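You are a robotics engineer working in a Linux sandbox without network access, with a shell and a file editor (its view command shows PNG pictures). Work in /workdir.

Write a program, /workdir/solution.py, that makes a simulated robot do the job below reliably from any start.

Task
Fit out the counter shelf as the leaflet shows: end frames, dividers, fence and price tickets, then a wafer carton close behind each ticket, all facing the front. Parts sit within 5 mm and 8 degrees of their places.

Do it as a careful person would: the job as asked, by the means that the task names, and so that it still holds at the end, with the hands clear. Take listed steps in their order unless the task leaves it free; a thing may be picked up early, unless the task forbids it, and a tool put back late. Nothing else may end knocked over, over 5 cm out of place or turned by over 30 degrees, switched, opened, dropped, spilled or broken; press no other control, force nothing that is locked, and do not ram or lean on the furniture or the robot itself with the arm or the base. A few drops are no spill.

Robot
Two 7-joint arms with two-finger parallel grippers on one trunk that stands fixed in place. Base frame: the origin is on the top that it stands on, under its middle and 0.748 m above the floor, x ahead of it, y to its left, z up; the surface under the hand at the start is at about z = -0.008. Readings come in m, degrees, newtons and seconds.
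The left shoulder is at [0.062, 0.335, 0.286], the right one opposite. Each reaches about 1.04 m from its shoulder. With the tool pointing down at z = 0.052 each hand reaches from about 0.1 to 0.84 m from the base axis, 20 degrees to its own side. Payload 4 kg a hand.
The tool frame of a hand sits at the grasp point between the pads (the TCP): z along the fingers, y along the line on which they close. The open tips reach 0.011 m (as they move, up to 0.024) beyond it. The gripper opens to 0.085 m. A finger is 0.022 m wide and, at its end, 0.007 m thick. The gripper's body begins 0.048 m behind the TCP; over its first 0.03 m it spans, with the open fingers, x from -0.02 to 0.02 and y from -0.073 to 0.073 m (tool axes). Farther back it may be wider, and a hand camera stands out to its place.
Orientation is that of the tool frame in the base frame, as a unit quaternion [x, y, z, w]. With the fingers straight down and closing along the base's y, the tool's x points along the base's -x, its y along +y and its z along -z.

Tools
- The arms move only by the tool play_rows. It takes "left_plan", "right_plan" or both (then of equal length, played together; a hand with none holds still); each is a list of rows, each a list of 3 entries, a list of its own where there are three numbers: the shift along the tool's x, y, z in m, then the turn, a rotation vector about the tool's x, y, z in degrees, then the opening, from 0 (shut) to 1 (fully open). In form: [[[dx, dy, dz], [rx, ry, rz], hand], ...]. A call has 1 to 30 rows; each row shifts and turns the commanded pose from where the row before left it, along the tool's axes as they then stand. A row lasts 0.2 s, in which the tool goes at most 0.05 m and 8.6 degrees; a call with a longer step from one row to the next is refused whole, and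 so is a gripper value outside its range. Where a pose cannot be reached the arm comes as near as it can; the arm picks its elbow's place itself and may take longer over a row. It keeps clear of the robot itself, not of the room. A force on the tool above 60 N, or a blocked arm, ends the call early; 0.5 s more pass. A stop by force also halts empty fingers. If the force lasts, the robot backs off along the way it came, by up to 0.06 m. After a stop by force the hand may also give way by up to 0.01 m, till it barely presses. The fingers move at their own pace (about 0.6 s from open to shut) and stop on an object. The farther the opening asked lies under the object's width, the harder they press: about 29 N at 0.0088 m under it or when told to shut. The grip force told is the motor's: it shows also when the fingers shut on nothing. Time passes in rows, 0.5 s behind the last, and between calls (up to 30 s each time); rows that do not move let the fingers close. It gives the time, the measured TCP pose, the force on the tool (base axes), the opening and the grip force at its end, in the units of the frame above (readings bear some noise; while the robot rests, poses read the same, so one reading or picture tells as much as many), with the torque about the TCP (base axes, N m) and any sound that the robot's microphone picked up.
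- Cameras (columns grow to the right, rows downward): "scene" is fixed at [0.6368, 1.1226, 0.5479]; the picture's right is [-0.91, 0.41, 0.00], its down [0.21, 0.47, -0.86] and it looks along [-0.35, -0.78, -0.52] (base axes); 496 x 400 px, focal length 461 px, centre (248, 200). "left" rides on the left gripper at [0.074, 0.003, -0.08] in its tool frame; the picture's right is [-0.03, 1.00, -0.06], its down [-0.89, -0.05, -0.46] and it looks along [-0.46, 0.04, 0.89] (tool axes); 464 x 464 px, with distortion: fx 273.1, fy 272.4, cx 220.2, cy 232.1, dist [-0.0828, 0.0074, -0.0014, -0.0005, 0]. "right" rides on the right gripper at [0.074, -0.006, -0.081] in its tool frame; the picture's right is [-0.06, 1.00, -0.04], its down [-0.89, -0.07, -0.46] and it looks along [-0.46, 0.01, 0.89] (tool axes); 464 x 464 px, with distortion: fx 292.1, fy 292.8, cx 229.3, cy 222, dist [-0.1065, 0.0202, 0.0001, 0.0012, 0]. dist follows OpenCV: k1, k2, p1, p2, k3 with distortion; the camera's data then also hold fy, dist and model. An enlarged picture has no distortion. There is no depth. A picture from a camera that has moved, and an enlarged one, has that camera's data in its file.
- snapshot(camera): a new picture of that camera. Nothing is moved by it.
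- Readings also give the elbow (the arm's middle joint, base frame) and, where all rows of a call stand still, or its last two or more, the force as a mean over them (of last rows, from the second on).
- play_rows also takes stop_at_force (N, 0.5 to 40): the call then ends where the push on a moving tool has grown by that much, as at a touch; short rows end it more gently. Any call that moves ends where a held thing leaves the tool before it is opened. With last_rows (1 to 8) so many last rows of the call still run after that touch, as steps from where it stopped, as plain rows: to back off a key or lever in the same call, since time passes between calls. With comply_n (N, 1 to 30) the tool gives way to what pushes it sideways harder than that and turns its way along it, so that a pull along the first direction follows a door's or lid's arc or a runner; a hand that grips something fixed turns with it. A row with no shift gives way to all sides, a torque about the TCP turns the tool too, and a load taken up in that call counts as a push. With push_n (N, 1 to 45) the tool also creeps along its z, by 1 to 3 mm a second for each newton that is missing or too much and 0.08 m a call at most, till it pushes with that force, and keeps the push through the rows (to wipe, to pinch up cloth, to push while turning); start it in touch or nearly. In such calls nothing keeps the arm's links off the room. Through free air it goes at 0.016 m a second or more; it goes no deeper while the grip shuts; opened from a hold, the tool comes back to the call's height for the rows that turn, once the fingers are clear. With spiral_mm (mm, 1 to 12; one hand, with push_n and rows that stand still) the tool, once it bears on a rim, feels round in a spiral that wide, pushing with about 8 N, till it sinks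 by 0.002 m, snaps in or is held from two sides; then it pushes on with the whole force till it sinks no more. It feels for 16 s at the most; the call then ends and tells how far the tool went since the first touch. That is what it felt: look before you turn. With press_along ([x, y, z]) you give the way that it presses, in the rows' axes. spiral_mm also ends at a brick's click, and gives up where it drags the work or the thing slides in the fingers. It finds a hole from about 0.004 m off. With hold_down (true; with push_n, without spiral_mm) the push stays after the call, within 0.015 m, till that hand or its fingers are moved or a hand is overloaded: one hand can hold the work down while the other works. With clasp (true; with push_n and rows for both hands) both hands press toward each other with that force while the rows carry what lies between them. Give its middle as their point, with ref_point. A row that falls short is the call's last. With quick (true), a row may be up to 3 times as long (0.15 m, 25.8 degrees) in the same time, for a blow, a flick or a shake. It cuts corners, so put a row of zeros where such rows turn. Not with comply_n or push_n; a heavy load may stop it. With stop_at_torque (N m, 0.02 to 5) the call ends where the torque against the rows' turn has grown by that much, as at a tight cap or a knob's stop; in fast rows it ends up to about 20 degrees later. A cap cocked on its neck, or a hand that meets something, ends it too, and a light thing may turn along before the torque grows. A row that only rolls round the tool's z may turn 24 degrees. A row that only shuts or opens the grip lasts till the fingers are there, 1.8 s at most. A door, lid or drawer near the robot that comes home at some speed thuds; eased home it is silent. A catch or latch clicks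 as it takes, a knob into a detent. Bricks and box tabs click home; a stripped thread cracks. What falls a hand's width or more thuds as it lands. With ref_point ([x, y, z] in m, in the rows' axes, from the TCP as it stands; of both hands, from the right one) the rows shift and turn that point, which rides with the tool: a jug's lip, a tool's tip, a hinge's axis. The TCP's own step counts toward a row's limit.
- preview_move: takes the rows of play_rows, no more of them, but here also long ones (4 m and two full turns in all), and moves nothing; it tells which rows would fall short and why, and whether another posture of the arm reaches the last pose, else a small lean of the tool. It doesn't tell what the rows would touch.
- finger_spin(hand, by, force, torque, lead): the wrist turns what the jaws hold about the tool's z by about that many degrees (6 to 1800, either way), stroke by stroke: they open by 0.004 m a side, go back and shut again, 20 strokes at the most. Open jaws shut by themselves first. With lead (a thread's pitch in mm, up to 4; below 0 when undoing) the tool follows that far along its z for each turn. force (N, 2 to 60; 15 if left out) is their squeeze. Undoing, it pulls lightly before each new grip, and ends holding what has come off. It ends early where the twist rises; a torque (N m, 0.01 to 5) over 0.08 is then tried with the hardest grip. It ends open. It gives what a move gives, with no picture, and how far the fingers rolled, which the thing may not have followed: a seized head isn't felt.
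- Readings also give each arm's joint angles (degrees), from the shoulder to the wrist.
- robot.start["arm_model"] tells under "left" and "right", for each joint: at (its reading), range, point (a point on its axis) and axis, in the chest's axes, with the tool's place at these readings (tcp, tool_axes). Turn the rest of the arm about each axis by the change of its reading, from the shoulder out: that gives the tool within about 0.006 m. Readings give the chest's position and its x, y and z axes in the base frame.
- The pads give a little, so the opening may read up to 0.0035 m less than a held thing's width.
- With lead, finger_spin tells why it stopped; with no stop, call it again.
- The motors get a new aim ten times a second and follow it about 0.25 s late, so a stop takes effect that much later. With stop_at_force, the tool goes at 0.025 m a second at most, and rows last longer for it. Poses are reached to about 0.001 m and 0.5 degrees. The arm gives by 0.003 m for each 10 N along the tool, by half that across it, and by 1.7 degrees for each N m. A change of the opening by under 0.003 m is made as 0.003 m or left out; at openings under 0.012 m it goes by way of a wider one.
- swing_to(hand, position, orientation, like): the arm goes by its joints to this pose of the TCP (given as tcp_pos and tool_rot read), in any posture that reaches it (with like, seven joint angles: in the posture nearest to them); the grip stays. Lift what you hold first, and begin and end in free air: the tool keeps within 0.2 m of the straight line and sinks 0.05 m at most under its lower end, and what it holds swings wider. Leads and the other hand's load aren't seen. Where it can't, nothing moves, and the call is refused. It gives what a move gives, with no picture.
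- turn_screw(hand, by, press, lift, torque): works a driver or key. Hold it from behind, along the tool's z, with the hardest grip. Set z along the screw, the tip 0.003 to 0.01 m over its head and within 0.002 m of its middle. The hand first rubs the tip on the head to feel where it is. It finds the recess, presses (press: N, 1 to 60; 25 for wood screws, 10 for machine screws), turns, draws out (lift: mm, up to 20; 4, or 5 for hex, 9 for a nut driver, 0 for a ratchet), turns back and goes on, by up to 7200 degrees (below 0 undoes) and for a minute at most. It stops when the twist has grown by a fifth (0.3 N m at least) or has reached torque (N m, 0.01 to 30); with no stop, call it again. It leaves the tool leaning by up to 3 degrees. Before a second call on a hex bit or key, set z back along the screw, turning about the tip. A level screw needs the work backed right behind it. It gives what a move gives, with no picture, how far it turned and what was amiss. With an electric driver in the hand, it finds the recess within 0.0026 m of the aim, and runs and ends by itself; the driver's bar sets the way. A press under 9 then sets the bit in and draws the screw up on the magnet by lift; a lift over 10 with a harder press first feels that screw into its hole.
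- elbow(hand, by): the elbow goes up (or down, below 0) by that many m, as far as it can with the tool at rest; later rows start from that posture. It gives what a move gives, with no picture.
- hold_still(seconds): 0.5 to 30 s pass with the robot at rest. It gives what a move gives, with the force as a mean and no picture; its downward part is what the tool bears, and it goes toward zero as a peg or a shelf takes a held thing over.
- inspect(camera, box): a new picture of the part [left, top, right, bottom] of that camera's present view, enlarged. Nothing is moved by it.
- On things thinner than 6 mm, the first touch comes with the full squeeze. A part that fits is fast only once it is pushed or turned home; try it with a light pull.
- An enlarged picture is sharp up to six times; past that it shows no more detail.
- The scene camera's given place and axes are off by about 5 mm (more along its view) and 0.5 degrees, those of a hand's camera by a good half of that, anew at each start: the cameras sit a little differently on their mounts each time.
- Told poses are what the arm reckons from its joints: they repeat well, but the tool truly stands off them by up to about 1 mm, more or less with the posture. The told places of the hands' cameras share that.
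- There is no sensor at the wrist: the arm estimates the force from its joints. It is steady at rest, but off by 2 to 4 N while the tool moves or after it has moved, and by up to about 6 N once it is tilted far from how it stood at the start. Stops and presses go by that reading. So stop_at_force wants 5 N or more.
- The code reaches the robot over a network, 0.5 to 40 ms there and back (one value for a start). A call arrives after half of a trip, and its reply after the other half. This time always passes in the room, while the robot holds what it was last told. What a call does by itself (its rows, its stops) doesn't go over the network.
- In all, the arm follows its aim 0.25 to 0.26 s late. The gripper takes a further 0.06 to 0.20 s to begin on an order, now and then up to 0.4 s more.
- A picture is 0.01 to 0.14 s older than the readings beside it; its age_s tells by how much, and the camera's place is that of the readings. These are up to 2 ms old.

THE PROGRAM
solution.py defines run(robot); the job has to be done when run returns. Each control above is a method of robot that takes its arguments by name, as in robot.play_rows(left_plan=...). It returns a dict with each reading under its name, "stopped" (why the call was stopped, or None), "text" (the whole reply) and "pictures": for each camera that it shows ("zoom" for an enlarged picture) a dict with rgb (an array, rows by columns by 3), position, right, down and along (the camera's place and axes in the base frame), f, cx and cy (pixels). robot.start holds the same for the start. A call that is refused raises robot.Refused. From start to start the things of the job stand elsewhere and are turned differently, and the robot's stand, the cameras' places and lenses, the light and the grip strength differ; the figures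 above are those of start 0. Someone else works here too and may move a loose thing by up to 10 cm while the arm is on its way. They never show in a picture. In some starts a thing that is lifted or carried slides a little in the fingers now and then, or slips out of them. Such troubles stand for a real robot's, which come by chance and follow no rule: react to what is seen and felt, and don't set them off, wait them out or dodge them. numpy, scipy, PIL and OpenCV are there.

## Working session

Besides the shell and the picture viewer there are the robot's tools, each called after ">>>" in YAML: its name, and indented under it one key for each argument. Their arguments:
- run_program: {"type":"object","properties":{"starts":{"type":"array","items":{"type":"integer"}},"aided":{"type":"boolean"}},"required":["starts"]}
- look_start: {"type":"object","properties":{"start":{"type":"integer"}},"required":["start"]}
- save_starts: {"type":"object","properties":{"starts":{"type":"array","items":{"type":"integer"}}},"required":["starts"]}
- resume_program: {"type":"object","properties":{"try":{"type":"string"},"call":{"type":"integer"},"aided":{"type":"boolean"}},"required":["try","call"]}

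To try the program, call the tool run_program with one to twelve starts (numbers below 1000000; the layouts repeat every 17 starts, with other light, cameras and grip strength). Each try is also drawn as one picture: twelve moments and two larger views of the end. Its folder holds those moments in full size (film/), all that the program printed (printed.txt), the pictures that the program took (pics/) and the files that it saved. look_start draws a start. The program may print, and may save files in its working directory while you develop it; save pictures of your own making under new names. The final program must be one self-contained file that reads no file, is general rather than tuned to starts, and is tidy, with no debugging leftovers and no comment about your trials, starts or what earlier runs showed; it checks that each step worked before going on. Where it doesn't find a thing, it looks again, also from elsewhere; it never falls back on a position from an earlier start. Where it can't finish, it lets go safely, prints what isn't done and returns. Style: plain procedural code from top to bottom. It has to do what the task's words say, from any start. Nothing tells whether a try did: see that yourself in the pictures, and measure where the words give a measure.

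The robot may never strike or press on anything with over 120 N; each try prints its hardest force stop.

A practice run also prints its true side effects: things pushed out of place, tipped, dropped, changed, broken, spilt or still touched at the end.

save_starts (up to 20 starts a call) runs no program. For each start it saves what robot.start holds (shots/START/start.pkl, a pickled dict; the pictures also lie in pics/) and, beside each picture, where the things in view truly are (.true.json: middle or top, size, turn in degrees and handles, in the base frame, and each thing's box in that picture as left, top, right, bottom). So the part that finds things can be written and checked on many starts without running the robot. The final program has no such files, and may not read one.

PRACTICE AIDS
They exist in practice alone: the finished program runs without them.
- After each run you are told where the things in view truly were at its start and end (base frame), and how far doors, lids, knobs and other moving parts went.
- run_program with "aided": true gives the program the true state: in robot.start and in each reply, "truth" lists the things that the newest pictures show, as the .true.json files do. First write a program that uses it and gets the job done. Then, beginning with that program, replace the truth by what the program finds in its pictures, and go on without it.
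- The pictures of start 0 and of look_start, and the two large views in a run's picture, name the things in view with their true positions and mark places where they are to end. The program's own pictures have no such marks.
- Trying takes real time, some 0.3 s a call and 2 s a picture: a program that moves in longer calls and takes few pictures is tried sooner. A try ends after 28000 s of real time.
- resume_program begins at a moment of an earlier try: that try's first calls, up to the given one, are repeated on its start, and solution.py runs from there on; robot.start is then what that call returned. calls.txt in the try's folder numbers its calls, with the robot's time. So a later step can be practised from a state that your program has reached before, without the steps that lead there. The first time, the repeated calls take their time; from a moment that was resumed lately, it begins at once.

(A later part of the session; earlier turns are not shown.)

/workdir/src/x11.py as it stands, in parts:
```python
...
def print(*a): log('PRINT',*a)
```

```bash
cd /workdir; cat src/p7_job.py; cat src/dev.py
```

```text
# ---------------------------------------------------------------- handling the parts

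def is_gripped(hand, grasp):
    return grip_force(hand) > 0.7 and max(grasp["width"] - 0.004, 0.0012) < grip_width(hand) < grasp["width"] + 0.003


def is_held(part):
    """Whether the part is still in the fingers. The gentle grip on a carton may be too faint to tell; then look."""
    hand = part["hand"]
    return is_gripped(hand, part["grip"]) or (part["kind"] == "carton" and measure_grasp(part, [look(hand)]))


def close_gently(hand, width):
    """A carton is crushed from a millimetre under its width on, so creep up on that."""
    opening = width - 0.0006
    while opening > width - 0.004:
        set_opening(hand, opening + 0.005)
        set_opening(hand, opening)
        if grip_force(hand) > 1.6:
            return
        opening -= 0.0002 if grip_force(hand) > 0.3 else 0.0004


def let_go(hand, grasp):
    """Open the fingers a little and draw them back."""
    set_opening(hand, min(grasp["opening"], grasp["width"] + 0.01))
    feel_toward(hand, tool_pose(hand) @ shift(z=-grasp["depth"] - 0.02), force=10)


def way_out(part):
    """Tool poses that draw the held part out of its seat, or out from under the things that it lies among."""
    tool, pose = tool_pose(part["hand"]), pose_of(part)
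    if stands_upright(pose):
        return [shift(*0.028 * pose[:3, 2]) @ tool]
    points, solids = carry(tool, load_points(part["hand"])), scenery()

    def room(*ends):
        return [min(gap(points + step, solids), 0.005) for step in beads(*ends, 0.005)]

    def merit(aside):
        return min(room(aside, aside + 0.12 * UP)) + np.mean(room(aside / 3, aside)) - 0.05 * length(aside[:2])

    asides = [carry(turn("z", angle), step) for angle in range(0, 360, 45) for step in ((0.012, 0, 0.008), (0.035, 0, 0.02))]
    aside = max([0.012 * UP] + (asides if merit(0.012 * UP) < 0.008 else []), key=merit)
    return [shift(*aside) @ tool, shift(*aside + 0.02 * UP) @ tool]


def take(part):
    """Pick the part up, or take it out of the other hand."""
    giver = part["hand"]
    for _, hand, grasp in ranked_grasps(part, routes(part)[2]):
        tool = pose_of(part) @ grasp["tool"]
        if not giver:
            get_ready(hand)
        set_opening(hand, grasp["opening"])
        way = way_to(hand, stand_off(tool, grasp), [tool])
        part["failures"].append((hand, tool))
        if way:
            break
    else:
        raise Trouble("no hand can get at it")
    move(hand, *way)
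    rest()

    pose, handle = pose_of(part), pose_of(part) @ grasp["handle"]
    lean = 0.7 if grasp["depth"] and part["kind"] != "carton" else 0
    leeway = (0.003, 0.004, 0.0007, lean, lean / 2, 0.15 / size_of(part["kind"])[0])
    seen_at, match, seen = polish(part, pose, [look(hand, frame_points(part, pose))], leeway, handle, rounds=4)
    if match > 0.55 and length((inverse(handle) @ seen_at @ grasp["handle"])[:2, 3] / (0.008, 0.005)) < 1:
        tool = seen_at @ grasp["tool"]
    elif seen > 0.2 and not giver and not part.pop("looked again", False):
        part["failures"].pop()
        part["looked again"] = True
        raise Trouble("it is not where it was")

    tip_travel = tip_reach(grasp["width"]) - tip_reach(grasp["opening"])
    beyond = 0 if grasp["depth"] else PINCH_DEPTH + tip_travel
    shortfall = feel_toward(hand, tool @ shift(z=beyond))
    if shortfall < beyond + 0.002:
        if shortfall > 0:
            move(hand, tool_pose(hand) @ shift(z=(0 if grasp["depth"] else 0.0008) - tip_travel))
        if part["kind"] == "carton":
            close_gently(hand, grasp["width"])
        else:
            set_opening(hand, max(grasp["width"] - 0.009, 0))
    if not is_gripped(hand, grasp):
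        let_go(hand, grasp)
        raise Trouble("the fingers did not get hold of it")

    given_by = part["grip"]
    x, _, z = (inverse(tool) @ tool_pose(hand))[:3, 3]
    part.update(hand=hand, grip=grasp, grasp=grasp["tool"] @ shift(x, 0, z))
    if giver:
        let_go(giver, given_by)
    else:
        gripped_at = tool_pose(hand)
        if any(feel_toward(hand, each, force=15) > 0.002 for each in way_out(part)) or not is_gripped(hand, grasp):
            feel_toward(hand, gripped_at)
            part["hand"] = None
            let_go(hand, grasp)
            raise Trouble("it does not come along")
    part["failures"].pop()


def watch(part, points, earlier=()):
    """The earlier pictures of the held part and, if the free hand gets a view, one more from another side."""
    closing = tool_pose(part["hand"])[:3, 1]
    directions = np.array([from_above(azimuth, slant) for azimuth in range(0, 360, 15) for slant in (5, 25, 45, 58)])
    suitable = np.abs(directions @ closing) > 0.6
    for view in earlier:
        suitable &= directions @ unit(camera_pose(view)[:3, 3] - points.mean(0)) < 0.85
    try:
        return [*earlier, look_at(OTHER[part["hand"]], points, directions[suitable], 0.27, part=part)]
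    except Trouble:
        return [*earlier]


def measure_grasp(part, views, leeway=(0.006, 0.0004, 0.01, 0.4, 4, 0.3), swings=(0,)):
    """See how the part sits in the fingers now, where it may have swung by about so much. Returns whether the pictures tell."""
    tool = tool_pose(part["hand"])
    pads = tool @ shift(z=0.012)
    fits = [polish(part, about(pads, turn("y", swing)) @ pose_of(part), views, leeway, pads) for swing in swings]
    pose, match, seen = max(fits, key=lambda fit: fit[1] * (fit[2] > 0.15))
    if match > 0.6 and seen > 0.15:
        part["grasp"] = inverse(pose) @ tool
    return match > 0.6 and seen > 0.15


def way_down(part, pose):
    """Poses of the part from just above all that is near down to this one, keeping off a leaning end frame."""
    points, solids = part_body(part["kind"])[1], scenery(without=part)

    def room(x, z):
        return gap(carry(pose @ shift(x, 0, z), points), solids)

    top = 0.016 + next((z for z in np.arange(0.02, 0.15, 0.004) if room(0, z) > 0.011), 0.15)
    aside = max((0, -0.003, 0.003), key=lambda x: min(room(x, 0.08), 0.006))
    steps = [(aside, top), (aside, 0.085), (0, 0.07)] if aside else [(0, top)]
    return [pose @ shift(x, 0, z) for x, z in steps] + [pose]


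def lowest_hold(part, pose):
    """How far above this pose the part has to be let go, if the fingers would meet something farther down."""
    points = carry(pose @ part["grasp"], hand_body(part["grip"]["opening"])[1])
    solids = scenery(without=part)
    return next((z for z in np.arange(0, 0.012, 0.001) if gap(points + z * UP, solids) > 0.003), 0)


def present(part, pose):
    """Carry the held part to above this pose, and let the free hand see how it sits in the fingers."""
    hand, watcher = part["hand"], OTHER[part["hand"]]
    park(watcher)
    travel(hand, way_down(part, pose)[0] @ part["grasp"], [pose @ part["grasp"]])
    set_opening(watcher, FULL_OPENING)
    points = frame_points(part, pose_of(part), pose)
    views = watch(part, points)
    if views and not measure_grasp(part, views):
        views = watch(part, points, views)
        if not measure_grasp(part, views, (0.01, 0.001, 0.012, 2, 12, 1), range(-90, 91, 30)):
            raise Trouble("it cannot be made out in the fingers")
    flip = inverse(read_prints(part, pose_of(part), views, half_turns())) @ pose_of(part)
    if not np.allclose(flip, np.eye(4)):
        part.update(grasp=flip @ part["grasp"], grip=dict(part["grip"], tool=flip @ part["grip"]["tool"]))
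        raise Trouble("it is the wrong way round")
    if angle_between(part["grasp"], part["grip"]["tool"]) > 12:
        part["grip"] = dict(part["grip"], tool=part["grasp"])
        raise Trouble("it has swung round in the fingers")


def seat(part, pose):
    """Lower the held part to this pose; where it meets a rim, probe round about until it goes in."""
    hand, height, way = part["hand"], lowest_hold(part, pose), way_down(part, pose)
    probes = [carry(turn("z", angle), (radius, 0, 0))
              for radius, angles in ((0, [0, 0]), (0.0015, (90, 270, 0, 180)), (0.0025, (45, 225, 135, 315)), (0.0033, (90, 270, 0, 180)))
              for angle in angles]
    above = (way[0] - pose)[2, 3]
    for probe in probes:
        steps = [each for each in way[:-1] if (each - pose)[2, 3] < above + 0.001] or [shift(z=above) @ pose]
        for each in steps + [shift(z=height) @ pose]:
            if feel_toward(hand, each @ shift(*probe) @ part["grasp"]):
                break
        views = [look(OTHER[hand], frame_points(part, pose_of(part)))]
        if not measure_grasp(part, views, (0.002, 0.0002, 0.008, 0.2, 3, 0.2)):
            measure_grasp(part, views, (0.004, 0.0002, 0.008, 0.2, 12, 0.2))
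        if angle_between(pose, pose_of(part)) > 7:
            feel_toward(hand, shift(z=0.03) @ tool_pose(hand), force=15)
            raise Trouble("it has swung round in the fingers")
        if (pose_of(part) - pose)[2, 3] < max(height + 0.003, 0.008):
            return
        feel_toward(hand, shift(z=0.008) @ tool_pose(hand), force=15)
        above = (pose_of(part) - pose)[2, 3]
    raise Trouble("it does not go in")


def set_down(part, pose):
    """Bring the held part to this pose on the shelf, let go of it and see that it stands there."""
    hand, place = part["hand"], inverse(world["shelf"]) @ pose
    part["failures"].append((hand, pose @ part["grip"]["tool"]))
    present(part, pose)
    if follow_shelf([look(each) for each in HANDS], OTHER[hand]) > 0.006:
        raise Trouble("the shelf has been moved")
    pose = world["shelf"] @ place
    if not in_reach(hand, [pose @ part["grasp"]]):
        park(OTHER[hand])
    seat(part, pose)
    if follow_shelf([look(each) for each in HANDS], OTHER[hand]) > 0.006:
        raise Trouble("the shelf has been moved")
    part["failures"].pop()
    part.update(hand=None, pose=pose, doubtful=True)
    let_go(hand, part["grip"])
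    seen_at, match, seen = fit_standing(part, pose, [look(each, frame_points(part, pose)) for each in HANDS])
    if match > 0.6 and seen > 0.15 and lies_near(part, seen_at, pose):
        part.update(pose=seen_at, doubtful=False)


def hand_over(part, pose):
    """Hold the part out at this pose for the other hand to take."""
    giver, taker = part["hand"], OTHER[part["hand"]]
    part["failures"].append((giver, pose @ part["grip"]["tool"]))
    park(taker)
    travel(giver, pose @ part["grip"]["tool"])
    set_opening(taker, FULL_OPENING)
    points, away = frame_points(part, pose_of(part)), tool_pose(giver)[:3, 2]
    azimuth = np.degrees(np.arctan2(away[1], away[0]))
    views = [look_at(taker, points, from_above(azimuth + side, slant), 0.22, part=part)
             for side, slant in ((0, 10), (-60, 45), (60, 45))]
    if not measure_grasp(part, views, (0.008, 0.002, 0.005, 12, 12, 3)):
        raise Trouble("it cannot be made out in the fingers")
    take(part)


def pass_on(part):
    """Bring the held part one step nearer to its place."""
    row, grip = HANDS.index(part["hand"]), part["grip"]
    poses, rest_of_way, onward = routes(part)
    costs = rest_of_way + [awkwardness(part, pose, [grip])[row, 0] for pose in poses]
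    meeting = exchange(part, part["hand"], grip, onward) if costs.min() > HAND_OVER else None
    if meeting is not None:
        hand_over(part, meeting)
    elif np.isfinite(costs.min()):
        set_down(part, poses[costs.argmin()])
    else:
        lay_aside(part)


def lay_aside(part):
    """Bring the held part back to where it was picked up, lower it until it touches, and let go."""
    hand = part["hand"]
    x, y, _ = middle_of(part["kind"], part["pose"])[:3, 3]
    goals = [shift(z=0.04) @ part["pose"] @ part["grasp"]]
    goals += [hand_pose(x, y, world["counter"] + 0.25, heading) for heading in range(45, 360, 90)]
    with contextlib.suppress(Trouble):
        ways = (way_to(hand, goal) for goal in goals if goal[2, 2] < -0.55 and posture(hand, goal))
        move(hand, *next(filter(None, ways), []))
        lowest = carry(tool_pose(hand), load_points(hand))[:, 2].min()
        feel_toward(hand, plumb(hand, tool_pose(hand)[2, 3] - lowest), force=5)
    part.update(pose=pose_of(part), hand=None, doubtful=True)
    let_go(hand, part["grip"])


# ---------------------------------------------------------------- the job

def lies_near(part, pose, wanted):
    """Whether the part is where it is wanted. A seat keeps its part nearer than the pictures can tell."""
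    miss = inverse(middle_of(part["kind"], wanted)) @ middle_of(part["kind"], pose)
    slack = 0.8 if part["kind"] == "carton" else 1.2
    return length(miss[:3, 3]) < slack * 0.005 and length(rotation_vector(miss)) < slack * 8


def is_placed(part):
    return (not (part["lost"] or part["hand"] or part["doubtful"])
            and any(lies_near(part, part["pose"], goal) for goal in goal_poses(part)))


def install(part):
    """Work on one part until it is seen in its place, whatever happens to it on the way."""
    troubles = 0
    for _ in range(30):
        if part["hand"] and not is_held(part):
            print(f"The {name_of(part)} slipped out of the fingers.")
            part.update(pose=pose_of(part), hand=None, lost=True)
        if is_placed(part) or troubles > (2 if part["lost"] else 6):
            break
        step = search_for if part["lost"] else pass_on if part["hand"] else examine if part["doubtful"] else take
        try:
            step(part)
        except (Trouble, world["robot"].Refused) as trouble:
            print(f"The {name_of(part)}: {trouble}.")
            troubles += not part["hand"] or is_gripped(part["hand"], part["grip"])
            part["doubtful"] = True
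    if part["hand"]:
        attempt(lay_aside, part)


def attempt(step, *arguments, times=1):
    """Try a step until it works, so many times at most."""
    for _ in range(times):
        try:
            step(*arguments)
            return
        except (Trouble, world["robot"].Refused) as trouble:
            print(f"Held up: {trouble}.")


def carton_rows():
    """The direction along the insert that leads away from its tickets, and its cartons in that order."""
    cartons = [part for part in world["parts"] if part["kind"] == "carton" and part["home"] is not None]
    if len(cartons) < 2:
        raise Trouble("the delivery insert cannot be made out")
    home = cartons[0]["home"]
    along = home[:3, 1] * np.sign(home[:3, 1] @ world["shelf"][:3, 1])
    return along, sorted(cartons, key=lambda part: part["home"][:3, 3] @ along)


def slide_insert(drawn_out):
    """Pinch the web between the two emptied carton slots and slide the insert till it is drawn out this far."""
    along, cartons = carton_rows()
    a, b = (part["home"][:3, 3] for part in cartons[-2:])
    across = (b - a) * np.sign(np.cross(b - a, along)[2])
    web = shift(*(a + b)[:2] / 2, world["counter"]) @ turn("z", np.degrees(np.arctan2(across[1], across[0])))
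    web = web @ scaled(y=-CARTON_ROWS_APART, z=SUPPLY_TOP)
    grasp = {"width": world["scale"] * WEB_WIDTH, "opening": 0.046, "depth": 0.009}
    tool = web @ hand_pose(0, 0, -grasp["depth"], -90, 14) @ shift(z=-tip_reach(grasp["width"]))
    slide = shift(*(drawn_out - world["insert drawn out"]) * web[:3, 1])

    get_ready("right")
    rise("right")
    set_opening("right", grasp["opening"])
    travel("right", shift(z=0.03) @ tool, [tool, slide @ tool])
    for probe in (0, 0.004, -0.004, 0.008, -0.008):
        aim = shift(*probe * web[:3, 1]) @ tool
        move("right", shift(z=0.02) @ aim, step=0.01)
        if feel_toward("right", aim) < 0.004:
            set_opening("right", grasp["width"] - 0.003)
            break
    gripped_at = tool_pose("right")
    if is_gripped("right", grasp):
        feel_toward("right", slide @ gripped_at, force=15)
    change = tool_pose("right") @ inverse(gripped_at)
    world["insert drawn out"] += (tool_pose("right") - gripped_at)[:3, 3] @ web[:3, 1]
    for part in world["parts"]:
        if part["supply"] == "insert" and part["home"] is not None:
            part.update(pose=change @ part["pose"] if at_home(part) else part["pose"], home=change @ part["home"])
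    let_go("right", grasp)
    if abs(drawn_out - world["insert drawn out"]) > 0.015:
        raise Trouble("the delivery insert did not slide")


def uncover_tickets():
    """Make room for the hands at the tickets, which stand between a row of cartons and the left arm's column.

    That row waits at the back of the shelf for its turn, and the insert is drawn away from the column.
    """
    for carton in filter(at_home, carton_rows()[1][:-2]):
        carton["waiting"] = True
        install(carton)
        carton["waiting"] = False
    if any(map(at_home, carton_rows()[1][:-2])):
        raise Trouble("the cartons are still in the way")
    slide_insert(0.09)
    survey("insert")


def review():
    """Look the whole shelf over, and doubt every part that is not seen in its place."""
    park("right")
    area = carry(world["shelf"] @ scaled(y=0.025), corners(world["scale"] * np.array([0.32, 0.17, 0.15]), 0.04))
    sides = ((-120, 35), (180, 30), (0, 0), (30, 25))
    views = look_from("left", area, [from_above(yaw_of(world["shelf"]) + azimuth, slant) for azimuth, slant in sides], 0.33)
    follow_shelf(views, "left")
    for part in filter(is_placed, world["parts"]):
        part["pose"], match, seen = fit_standing(part, part["pose"], views)
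        part["doubtful"] = (match < 0.6 and seen > 0.1) or not is_placed(part)


def fit_out():
    attempt(measure_shelf, times=4)
    if not world["parts"]:
        return
    for supply in ("insert", "block"):
        attempt(survey, supply, times=2)
    for _ in range(3):
        for kind in STEPS:
            parts = [part for part in world["parts"] if part["kind"] == kind]
            if kind == "ticket" and any(map(at_home, parts)):
                attempt(uncover_tickets, times=3)
            for part in parts:
                install(part)
            if world["insert drawn out"] > 0.015:
                attempt(slide_insert, 0, times=3)
        attempt(review)
        if all(map(is_placed, world["parts"])):
            return


def run(robot):
    begin(robot)
    fit_out()
    for hand in reversed(HANDS):
        attempt(park, hand)
    undone = [name_of(part) for part in world["parts"] or list_parts() if not is_placed(part)]
    print("Not done: " + ", ".join(undone) + "." if undone else "The shelf is fitted out.")


# ---- development wrapper
import pickle as _pk, time as _tm, traceback as _tb, copy as _cp, sys as _sys, builtins as _bi
np.set_printoptions(precision=4,suppress=True,linewidth=170)
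_n=[0]; _truth={}; _LIMIT=1500
class _Proxy:
    def __init__(s,r): s._r=r; s.start=r.start; s.Refused=r.Refused
    def __getattr__(s,k):
        f=getattr(s._r,k)
        def g(**a):
            out=f(**a)
            if k in('snapshot','inspect') and out.get('truth'):
                t=out['truth']; _truth['things']=t['things'] if isinstance(t,dict) else t
            if k=='swing_to':
                with open('moves.txt','a') as fh: _bi.print('[%5.1f] SWING'%out['time'],a['hand'],world['readings'][a['hand']+'_joint angles'],out[a['hand']+'_joint angles'],out['stopped'],file=fh)
                if out['stopped']: log('   SWING stop',out['stopped'][:80])
            return out
        return g
_look=look
def look(hand,points=None):
    v=_look(hand,points); _n[0]+=1
    w={k:x for k,x in world.items() if k not in('robot','lens','readings','memo')}
    w['readings']={k:x for k,x in world['readings'].items() if k not in('pictures','truth')}
    if 'lens' in world: w['lens']={h:dict(l,maps={},rgb=np.zeros((464,1,1),np.uint8)) for h,l in world['lens'].items()}
    _pk.dump((dict(v,maps={},truth=_truth.get('things')),w),open('v%03d.pk'%_n[0],'wb')); v['n']=_n[0]
    return v
def log(*a):
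    with open('log.txt','a') as f: _bi.print('[%5.1f v%d]'%(world['readings']['time'],_n[0]),*a,file=f)
def print(*a):
    log('PRINT',*a); _bi.print(*a)
_play=play
def play(hand,poses,step=0.035,**o):
    if world['readings']['time']>_LIMIT: raise RuntimeError('dev time limit')
    why=_play(hand,poses,step,**o); r=world['readings']
    if not poses: return why
    with open('moves.txt','a') as f:
        arm=posture(hand,tool_pose(hand))
        _bi.print('[%5.1f v%d]'%(r['time'],_n[0]),hand[0],[hand_numbers(p).round(3).tolist() for p in poses],'miss',((inverse(poses[-1])@tool_pose(hand))[:3,3]*1000).round(1),'q',r[hand+'_joint angles'],'model',arm and (round(arm[1]),round(1000*length(arm[0]-r[hand+'_elbow']))),'w',r[hand+'_grip_width'],r[hand+'_grip_force'],'F',r[hand+'_contact_force'],why and why[:90],[l for l in r['text'].split('\n') if 'heard' in l],file=f)
    heard=[l for l in r['text'].split('\n') if 'heard' in l]
    if why or heard: log('   stop',hand,_sys._getframe(2).f_code.co_name,'short',(1000*(poses[-1]-tool_pose(hand))[:3,3]).round(1),'F',r[hand+'_contact_force'],why and why[:70],*heard)
    return why
def in_reach(hand,poses):
    rows=rows_for(hand,steps_through(hand,poses,step=0.3,swing=50))
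    try: t=world["robot"].preview_move(**{hand+"_plan":rows})["text"]
    except world["robot"].Refused as e: t='fall short REFUSED '+str(e)
    if 'fall short' in t:
        with open('refused.txt','a') as f: _bi.print(_n[0],hand,len(rows),[hand_numbers(p).round(3).tolist() for p in [tool_pose(hand)]+list(poses)],t[:260].replace('\n',' '),file=f)
    return 'fall short' not in t
def _err(part,pose):
    m=middle_of(part['kind'],pose); c=[t for t in _truth.get('things',[]) if part['kind'] in t['name']]
    if not c: return ''
    t=min(c,key=lambda t:length(t['centre']-m[:3,3]))
    return 'TRUE %s yaw %d tilt %d/%d'%((1000*carry(inverse(m),t['centre'])).round(1),wrapped(t['yaw']-yaw_of(pose)),t['tilt'],np.degrees(np.arccos(min(1,pose[2,2]))).round())
_polish=polish
def polish(part,pose,views,*a,**k):
    P,m,s=_polish(part,pose,views,*a,**k); fr=_sys._getframe(1); who=fr.f_code.co_name
    if who in('fit_standing','fit_lying'): who='f'+who[4]+':'+fr.f_back.f_code.co_name
    if who not in('detect','fs:survey'):
        d=inverse(middle_of(part['kind'],pose))@middle_of(part['kind'],P)
        log('   fit',who,name_of(part) if 'review' in who else '','m %.2f s %.2f'%(m,s),(1000*d[:3,3]).round(1),rotation_vector(d).round(1),_err(part,P))
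    return P,m,s
_drift=shelf_drift
def shelf_drift(views):
    d=_drift(views); log('   drift',[len(find_rims(v,0.005)[0]) for v in views],None if d is None else ((1000*d[:2,3]).round(1),round(float(yaw_of(d)),2))); return d
def _wrap(name):
    f=globals()[name]
    def g(part,*a):
        log(name,name_of(part),part['hand'] or '',*[(1000*carry(inverse(world['shelf']),p[:3,3])).round() for p in a]); f(part,*a)
        if name=='take': h=part['hand']; log('   took',h,hand_numbers(tool_pose(h))[3:].round(),'depth',part['grip']['depth'],'w %.4f/%.4f'%(grip_width(h),part['grip']['width']),world['readings'][h+'_grip_force'])
    globals()[name]=g
for _k in('take','set_down','hand_over','examine','search_for','lay_aside'): _wrap(_k)
_sl=slide_insert
def slide_insert(d):
    log('slide',d); _sl(d); log('   slid',round(world['insert drawn out'],4))
_gone=shelf_is_gone
def shelf_is_gone(views):
    g=_gone(views)
    if g: log('   SHELF GONE',len(views))
    return g
_sv=survey
def survey(s):
    log('survey',s); _sv(s); log('   surveyed',[name_of(p) for p in world['parts'] if p['supply']==s and (p['lost'] or p['doubtful'])])
_co=close_gently
def close_gently(hand,width):
    t=world['readings']['time']; _co(hand,width)
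    log('   closed in %.1f s, under %.1f, read %.1f, F %.1f'%(world['readings']['time']-t,1000*(width-world['opening'][hand]),1000*(width-grip_width(hand)),grip_force(hand)))
_DROPS={}; _travel=travel
def travel(hand,goal,onward=()):
    part=held_by(hand); i=next((i for i,p in enumerate(world['parts']) if p is part),None)
    if _DROPS.get(i) and _sys._getframe(1).f_code.co_name=='present':
        f=_DROPS[i].pop(0); way=f is not None and way_to(hand,goal,onward)
        if way:
            steps=steps_through(hand,way,0.035); steps=steps+[steps[-1]]*2; k=min(int(f*(len(steps)-2)),27); rows=rows_for(hand,steps[:k+3])
            for r in rows[k:]: r[2]=(part['grip']['width']+0.004)/FULL_OPENING
            read(world['robot'].play_rows(**{hand+'_plan':rows})); log('INJECT drop at row',k,'of',len(steps),(1000*carry(inverse(world['shelf']),pose_of(part)[:3,3])).round())
            play(hand,[tool_pose(hand)]*2); raise Trouble('dropped')
    _travel(hand,goal,onward)
_run=run
def run(robot):
    import os; _bi.print(os.getcwd(),file=open('cwd.txt','w'))
    try: _run(_Proxy(robot))
    except Exception: log(_tb.format_exc()); _bi.print(_tb.format_exc()[-600:])
    log('END'); _pk.dump({k:world[k] for k in('shelf','scale','parts')},open('end.pk','wb'))
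```

```bash
cd /workdir; cat tmp/ed.py tmp/sm.sh tmp/lg.sh tmp/mv.sh tmp/v1.py tmp/v2.py off.py; ls runs/003_start0 runs/003_start0/pics | head -80
```

```text
import re,glob
def _f(n): return glob.glob(f'/workdir/src/p{n}_*.py')[0] if isinstance(n,int) else n
def rep(n,a,b,count=1):
    s=open(_f(n)).read(); assert a in s,('missing',n,a[:60]); assert count!=1 or s.count(a)==1,('many',n,a[:60]); open(_f(n),'w').write(s.replace(a,b))
def fun(n,name,new):
    s=open(_f(n)).read(); m=re.search(r'^(@.*\n)?def '+name+r'\(.*?(?=^\n\n(?:def |@|# --)|\Z)'.replace('.*?','[\\s\\S]*?'),s,re.M); assert m,name
    new=new.strip('\n')
    open(_f(n),'w').write(s[:m.start()]+new+'\n'+s[m.end():] if new else s[:m.start()-2]+s[m.end():])
#!/bin/bash
# compact story of a run
for r in /workdir/runs/$1*; do echo "== $(basename $r)"; grep -vE "  fit |drift|closed in|stop .* (seat|take|let_go) short.*(changed by as|was asked)|surveyed \[\]" $r/log.txt | awk -v a=${2:-0} -v b=${3:-99999} '{t=substr($0,2)+0; if (t>=a && t<=b) print}' | sed -E -e 's/^\[ *([0-9]+)\.[0-9] v([0-9]+)\] */\1v\2 /' -e 's/ +/ /g' -e 's/stopped in row [0-9]+ \([a-z ]*\): //' -e 's/; the comm.*//' -e 's/PRINT The [a-z ]*: /!/' -e 's/PRINT The [a-z ]* slipped.*/!SLIP/' -e 's/end frame/E/; s/divider/D/; s/ ticket/T/; s/ carton/C/; s/left/L/; s/right/R/' -e 's/^[0-9v]+ took (.) \[ ?([^]]*)\] depth ([0-9.]*) w [0-9.]*\/([0-9.]*) .*/(\1 \2 d\3 w\4)/' -e 's/\. / /g; s/\.\]/]/g; s/\[ /[/g' -e 's/ short .* F [^]]*\]//' | cut -c1-90 | tr '\n' ';' ; echo; done
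#!/bin/bash
# usage: lg.sh run from to
awk -v a=${2:-0} -v b=${3:-99999} '{t=substr($0,2); t=t+0; if (t>=a && t<=b) print}' /workdir/runs/$1/log.txt | sed -e 's/stopped in row.*changed by as.*//' -e 's/  */ /g' -e 's/\[ /[/g' -e 's/ \]/]/g' -e 's/measure_grasp/mg/' -e 's/array//' | cut -c1-170
#!/bin/bash
awk -v a=$2 -v b=$3 '{t=substr($0,2)+0; if (t>=a && t<=b) print}' /workdir/runs/$1/moves.txt | sed -e 's/\[\[.*\], \[/[/' -e 's/miss.*model [^w]*w/w/' -e 's/stopped in row//' -e 's/None \[\]//' -e 's/, / /g' -e 's/(left hand)//; s/(right hand)//' | cut -c1-130
exec(open('/workdir/off.py').read())
ims=[]
run=sys.argv[1]
for n in sys.argv[3:]:
    v=ldv(run,int(n)); im=v['rgb'][:,:,::-1].copy(); cv2.putText(im,n,(4,14),0,0.5,(0,255,255),1); ims.append(im)
mont(ims,int(sys.argv[2]))
exec(open('/workdir/off.py').read())
run,name,cols=sys.argv[1],sys.argv[2],int(sys.argv[3]); ims=[]
for n in sys.argv[4:]:
    m=n.endswith('m'); v=ldv(run,int(n.rstrip('m')))
    ps=[p for p in world['parts'] if name in name_of(p) and p['pose'] is not None]
    if m: ims.append(picture_map(v,ps[0]['colour'])*1.2); continue
    ims.append(draw(v,sum([lines(p['kind'],pose_of(p)) for p in ps],[]),k=1))
mont(ims,cols)
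import os; os.environ["OPENBLAS_NUM_THREADS"]="1"
import glob,pickle,sys,time
for f in sorted(glob.glob('/workdir/src/p[0-9]_*.py')): exec(compile(open(f).read(),f,'exec'))
np.set_printoptions(precision=4,suppress=True,linewidth=170)
def ldv(run,n,setw=True):
    v,w=pickle.load(open(glob.glob(f'/workdir/runs/{run}/v{n:03d}.pk')[0],'rb'))
    v.setdefault('hand',v.get('camera')); v.setdefault('other arm',np.zeros((0,10,4))); v['n']=n
    if setw:
        world.clear(); world.update({'cast':{h:np.ones(3) for h in HANDS},'parts':[],'supplies':[]}); world.update(w); world.setdefault('site',world.get('shelf'))
    return v
def draw(v,polys,k=2,im=None,col=(0,255,255),hid=False):
    if im is None:
        im=v['rgb'][:,:,::-1].copy()
        if hid: im[picture_map(v,'hidden')>0,0]=150
        im=cv2.resize(im,None,fx=k,fy=k,interpolation=cv2.INTER_CUBIC); cv2.putText(im,str(v.get('n')),(4,14),0,0.5,(0,255,255),1)
    for P in polys:
        uv=(project(v,np.atleast_2d(P))+0.5)*k-0.5
        if len(uv)==1: cv2.circle(im,tuple(np.round(uv[0]*16).astype(int)),8,col,-1,cv2.LINE_AA,4)
        else: cv2.polylines(im,[np.round(np.clip(uv,-1e4,1e4)*16).astype(np.int32)],False,col,1,cv2.LINE_AA,4)
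    return im
def lines(kind,pose):
    if kind in BARS: return [carry(pose,beads(a,b,0.02)) for a,b,_ in wires_of(kind)]
    B=corners(size_of(kind)); s=size_of(kind)
    return [carry(pose,beads(B[i],B[j],0.02)) for i,j in itertools.combinations(range(8),2) if i^j in(1,2,4)]+[carry(pose,np.array([(-.15,-.5,.8),(0,-.5,1),(.15,-.5,.8)])*s)]
def mont(ims,cols,f='/workdir/tmp/a.png'):
    h=max(i.shape[0] for i in ims);w=max(i.shape[1] for i in ims); W=np.zeros((h*((len(ims)+cols-1)//cols),w*cols,3),np.uint8)
    for k,i in enumerate(ims):
        if i.ndim==2: i=np.dstack([np.clip(i*255,0,255).astype(np.uint8)]*3)
        W[h*(k//cols):h*(k//cols)+i.shape[0],w*(k%cols):w*(k%cols)+i.shape[1]]=i
    cv2.imwrite(f,W)
import os
DBG=int(os.environ.get('DBG',0))
runs/003_start0:
calls.txt
film
film.png
leaf.pkl
leaf.png
leafz0.pkl
leafz0.png
leafz1.pkl
leafz1.png
leafz2.pkl
leafz2.png
leafz3.pkl
leafz3.png
leafz4.pkl
leafz4.png
pics
printed.txt
scz0.pkl
scz0.png
scz1.pkl
scz1.png
shelf.pkl
shelf.png
shelfz0.pkl
shelfz0.png
shelfz1.pkl
shelfz1.png
shelfz2.pkl
shelfz2.png
solution.py
tray.pkl
tray.png
trayz0.pkl
trayz0.png

runs/003_start0/pics:
000_left.json
000_left.png
000_right.json
000_right.png
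000_scene.json
000_scene.png
003_left.json
003_left.png
004_zoom.json
004_zoom.png
005_zoom.json
005_zoom.png
006_zoom.json
006_zoom.png
007_zoom.json
007_zoom.png
008_zoom.json
008_zoom.png
011_left.json
011_left.png
012_zoom.json
012_zoom.png
013_zoom.json
013_zoom.png
014_zoom.json
014_zoom.png
017_left.json
017_left.png
018_zoom.json
018_zoom.png
019_zoom.json
019_zoom.png
020_zoom.json
020_zoom.png
```

View /workdir/runs/023_start27/film.png

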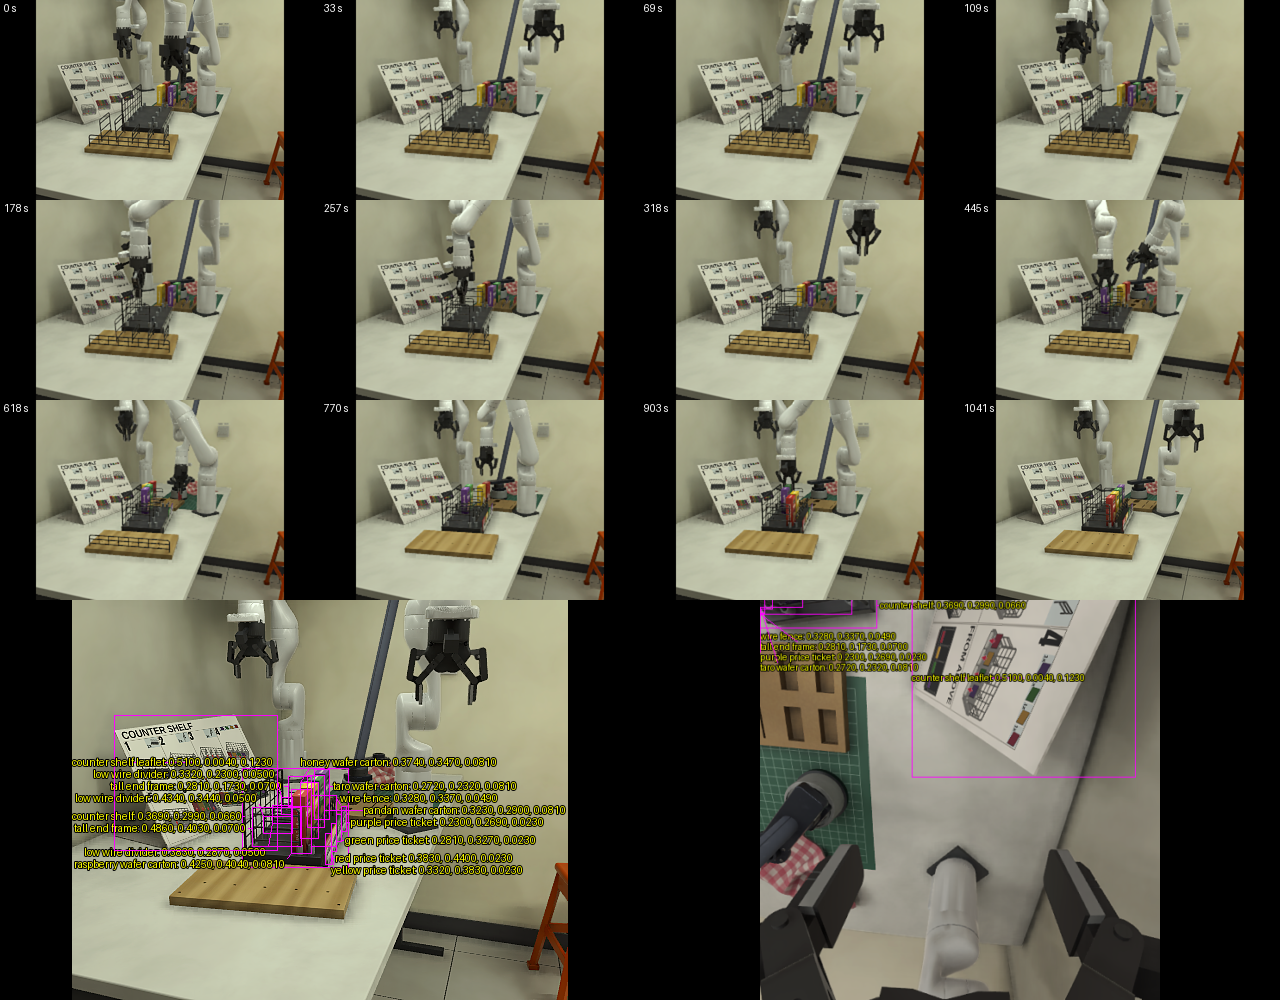

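```bash
cd /workdir; python3 -c "
import cv2,numpy as np
ims=[cv2.imread(f'runs/003_start0/pics/{n:03d}_zoom.png') for n in (4,5,6,7,8)]+[cv2.imread('runs/003_start0/pics/003_left.png')]
print([i.shape for i in ims])
ims=[cv2.resize(i,(464,464)) for i in ims]
cv2.imwrite('tmp/a.png',np.vstack([np.hstack(ims[:3]),np.hstack(ims[3:])]))"
```

```text
[(464, 464, 3), (464, 464, 3), (464, 464, 3), (464, 464, 3), (464, 464, 3), (464, 464, 3)]
```

View /workdir/tmp/a.png

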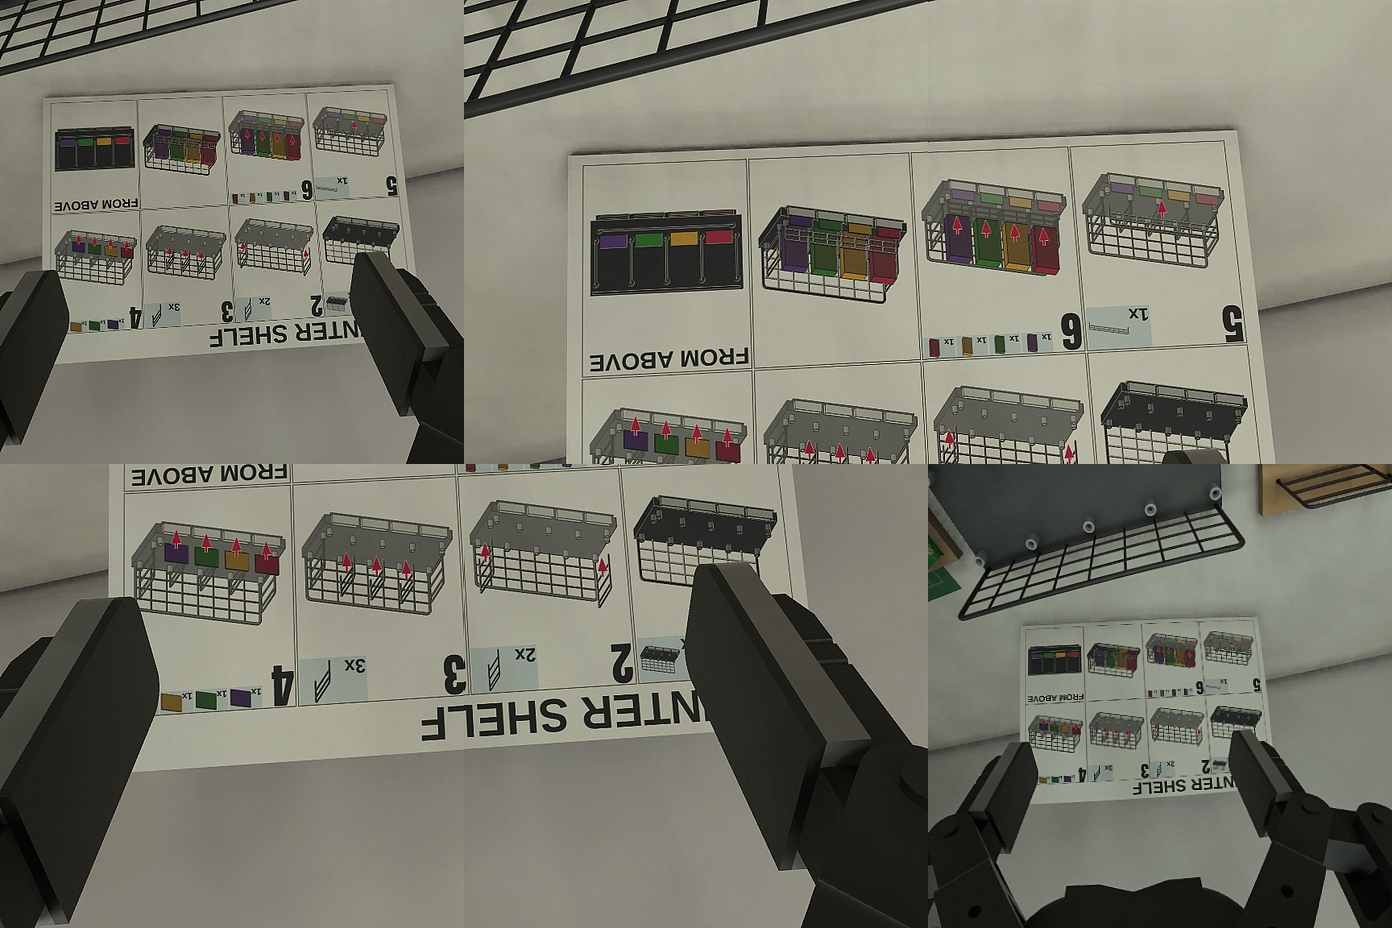

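```bash
cd /workdir; python3 -c "
import cv2,numpy as np
im=cv2.imread('runs/003_start0/pics/005_zoom.png')
c=im[195:310,110:300]
c=cv2.resize(c,None,fx=7,fy=7,interpolation=cv2.INTER_CUBIC)
c=np.clip((c/255.)**0.6*300,0,255).astype(np.uint8)
cv2.imwrite('tmp/a.png',c[::-1,::-1])"; ls runs | head -30; grep -l leaf runs/*/solution.py | head
```

```text
002_start0
003_start0
004_start0
005_start0
006_start0
007_start0
007_start7
008_start1
008_start10
008_start11
008_start12
008_start16
008_start4
008_start5
008_start8
009_start0
009_start8
010_start1
010_start10
010_start11
010_start2
010_start3
010_start4
010_start5
010_start6
010_start7
010_start9
011_start0
012_start0
013_start0
runs/003_start0/solution.py
runs/007_start0/solution.py
runs/007_start7/solution.py
runs/008_start1/solution.py
runs/008_start10/solution.py
runs/008_start11/solution.py
runs/008_start12/solution.py
runs/008_start16/solution.py
runs/008_start4/solution.py
runs/008_start5/solution.py
```

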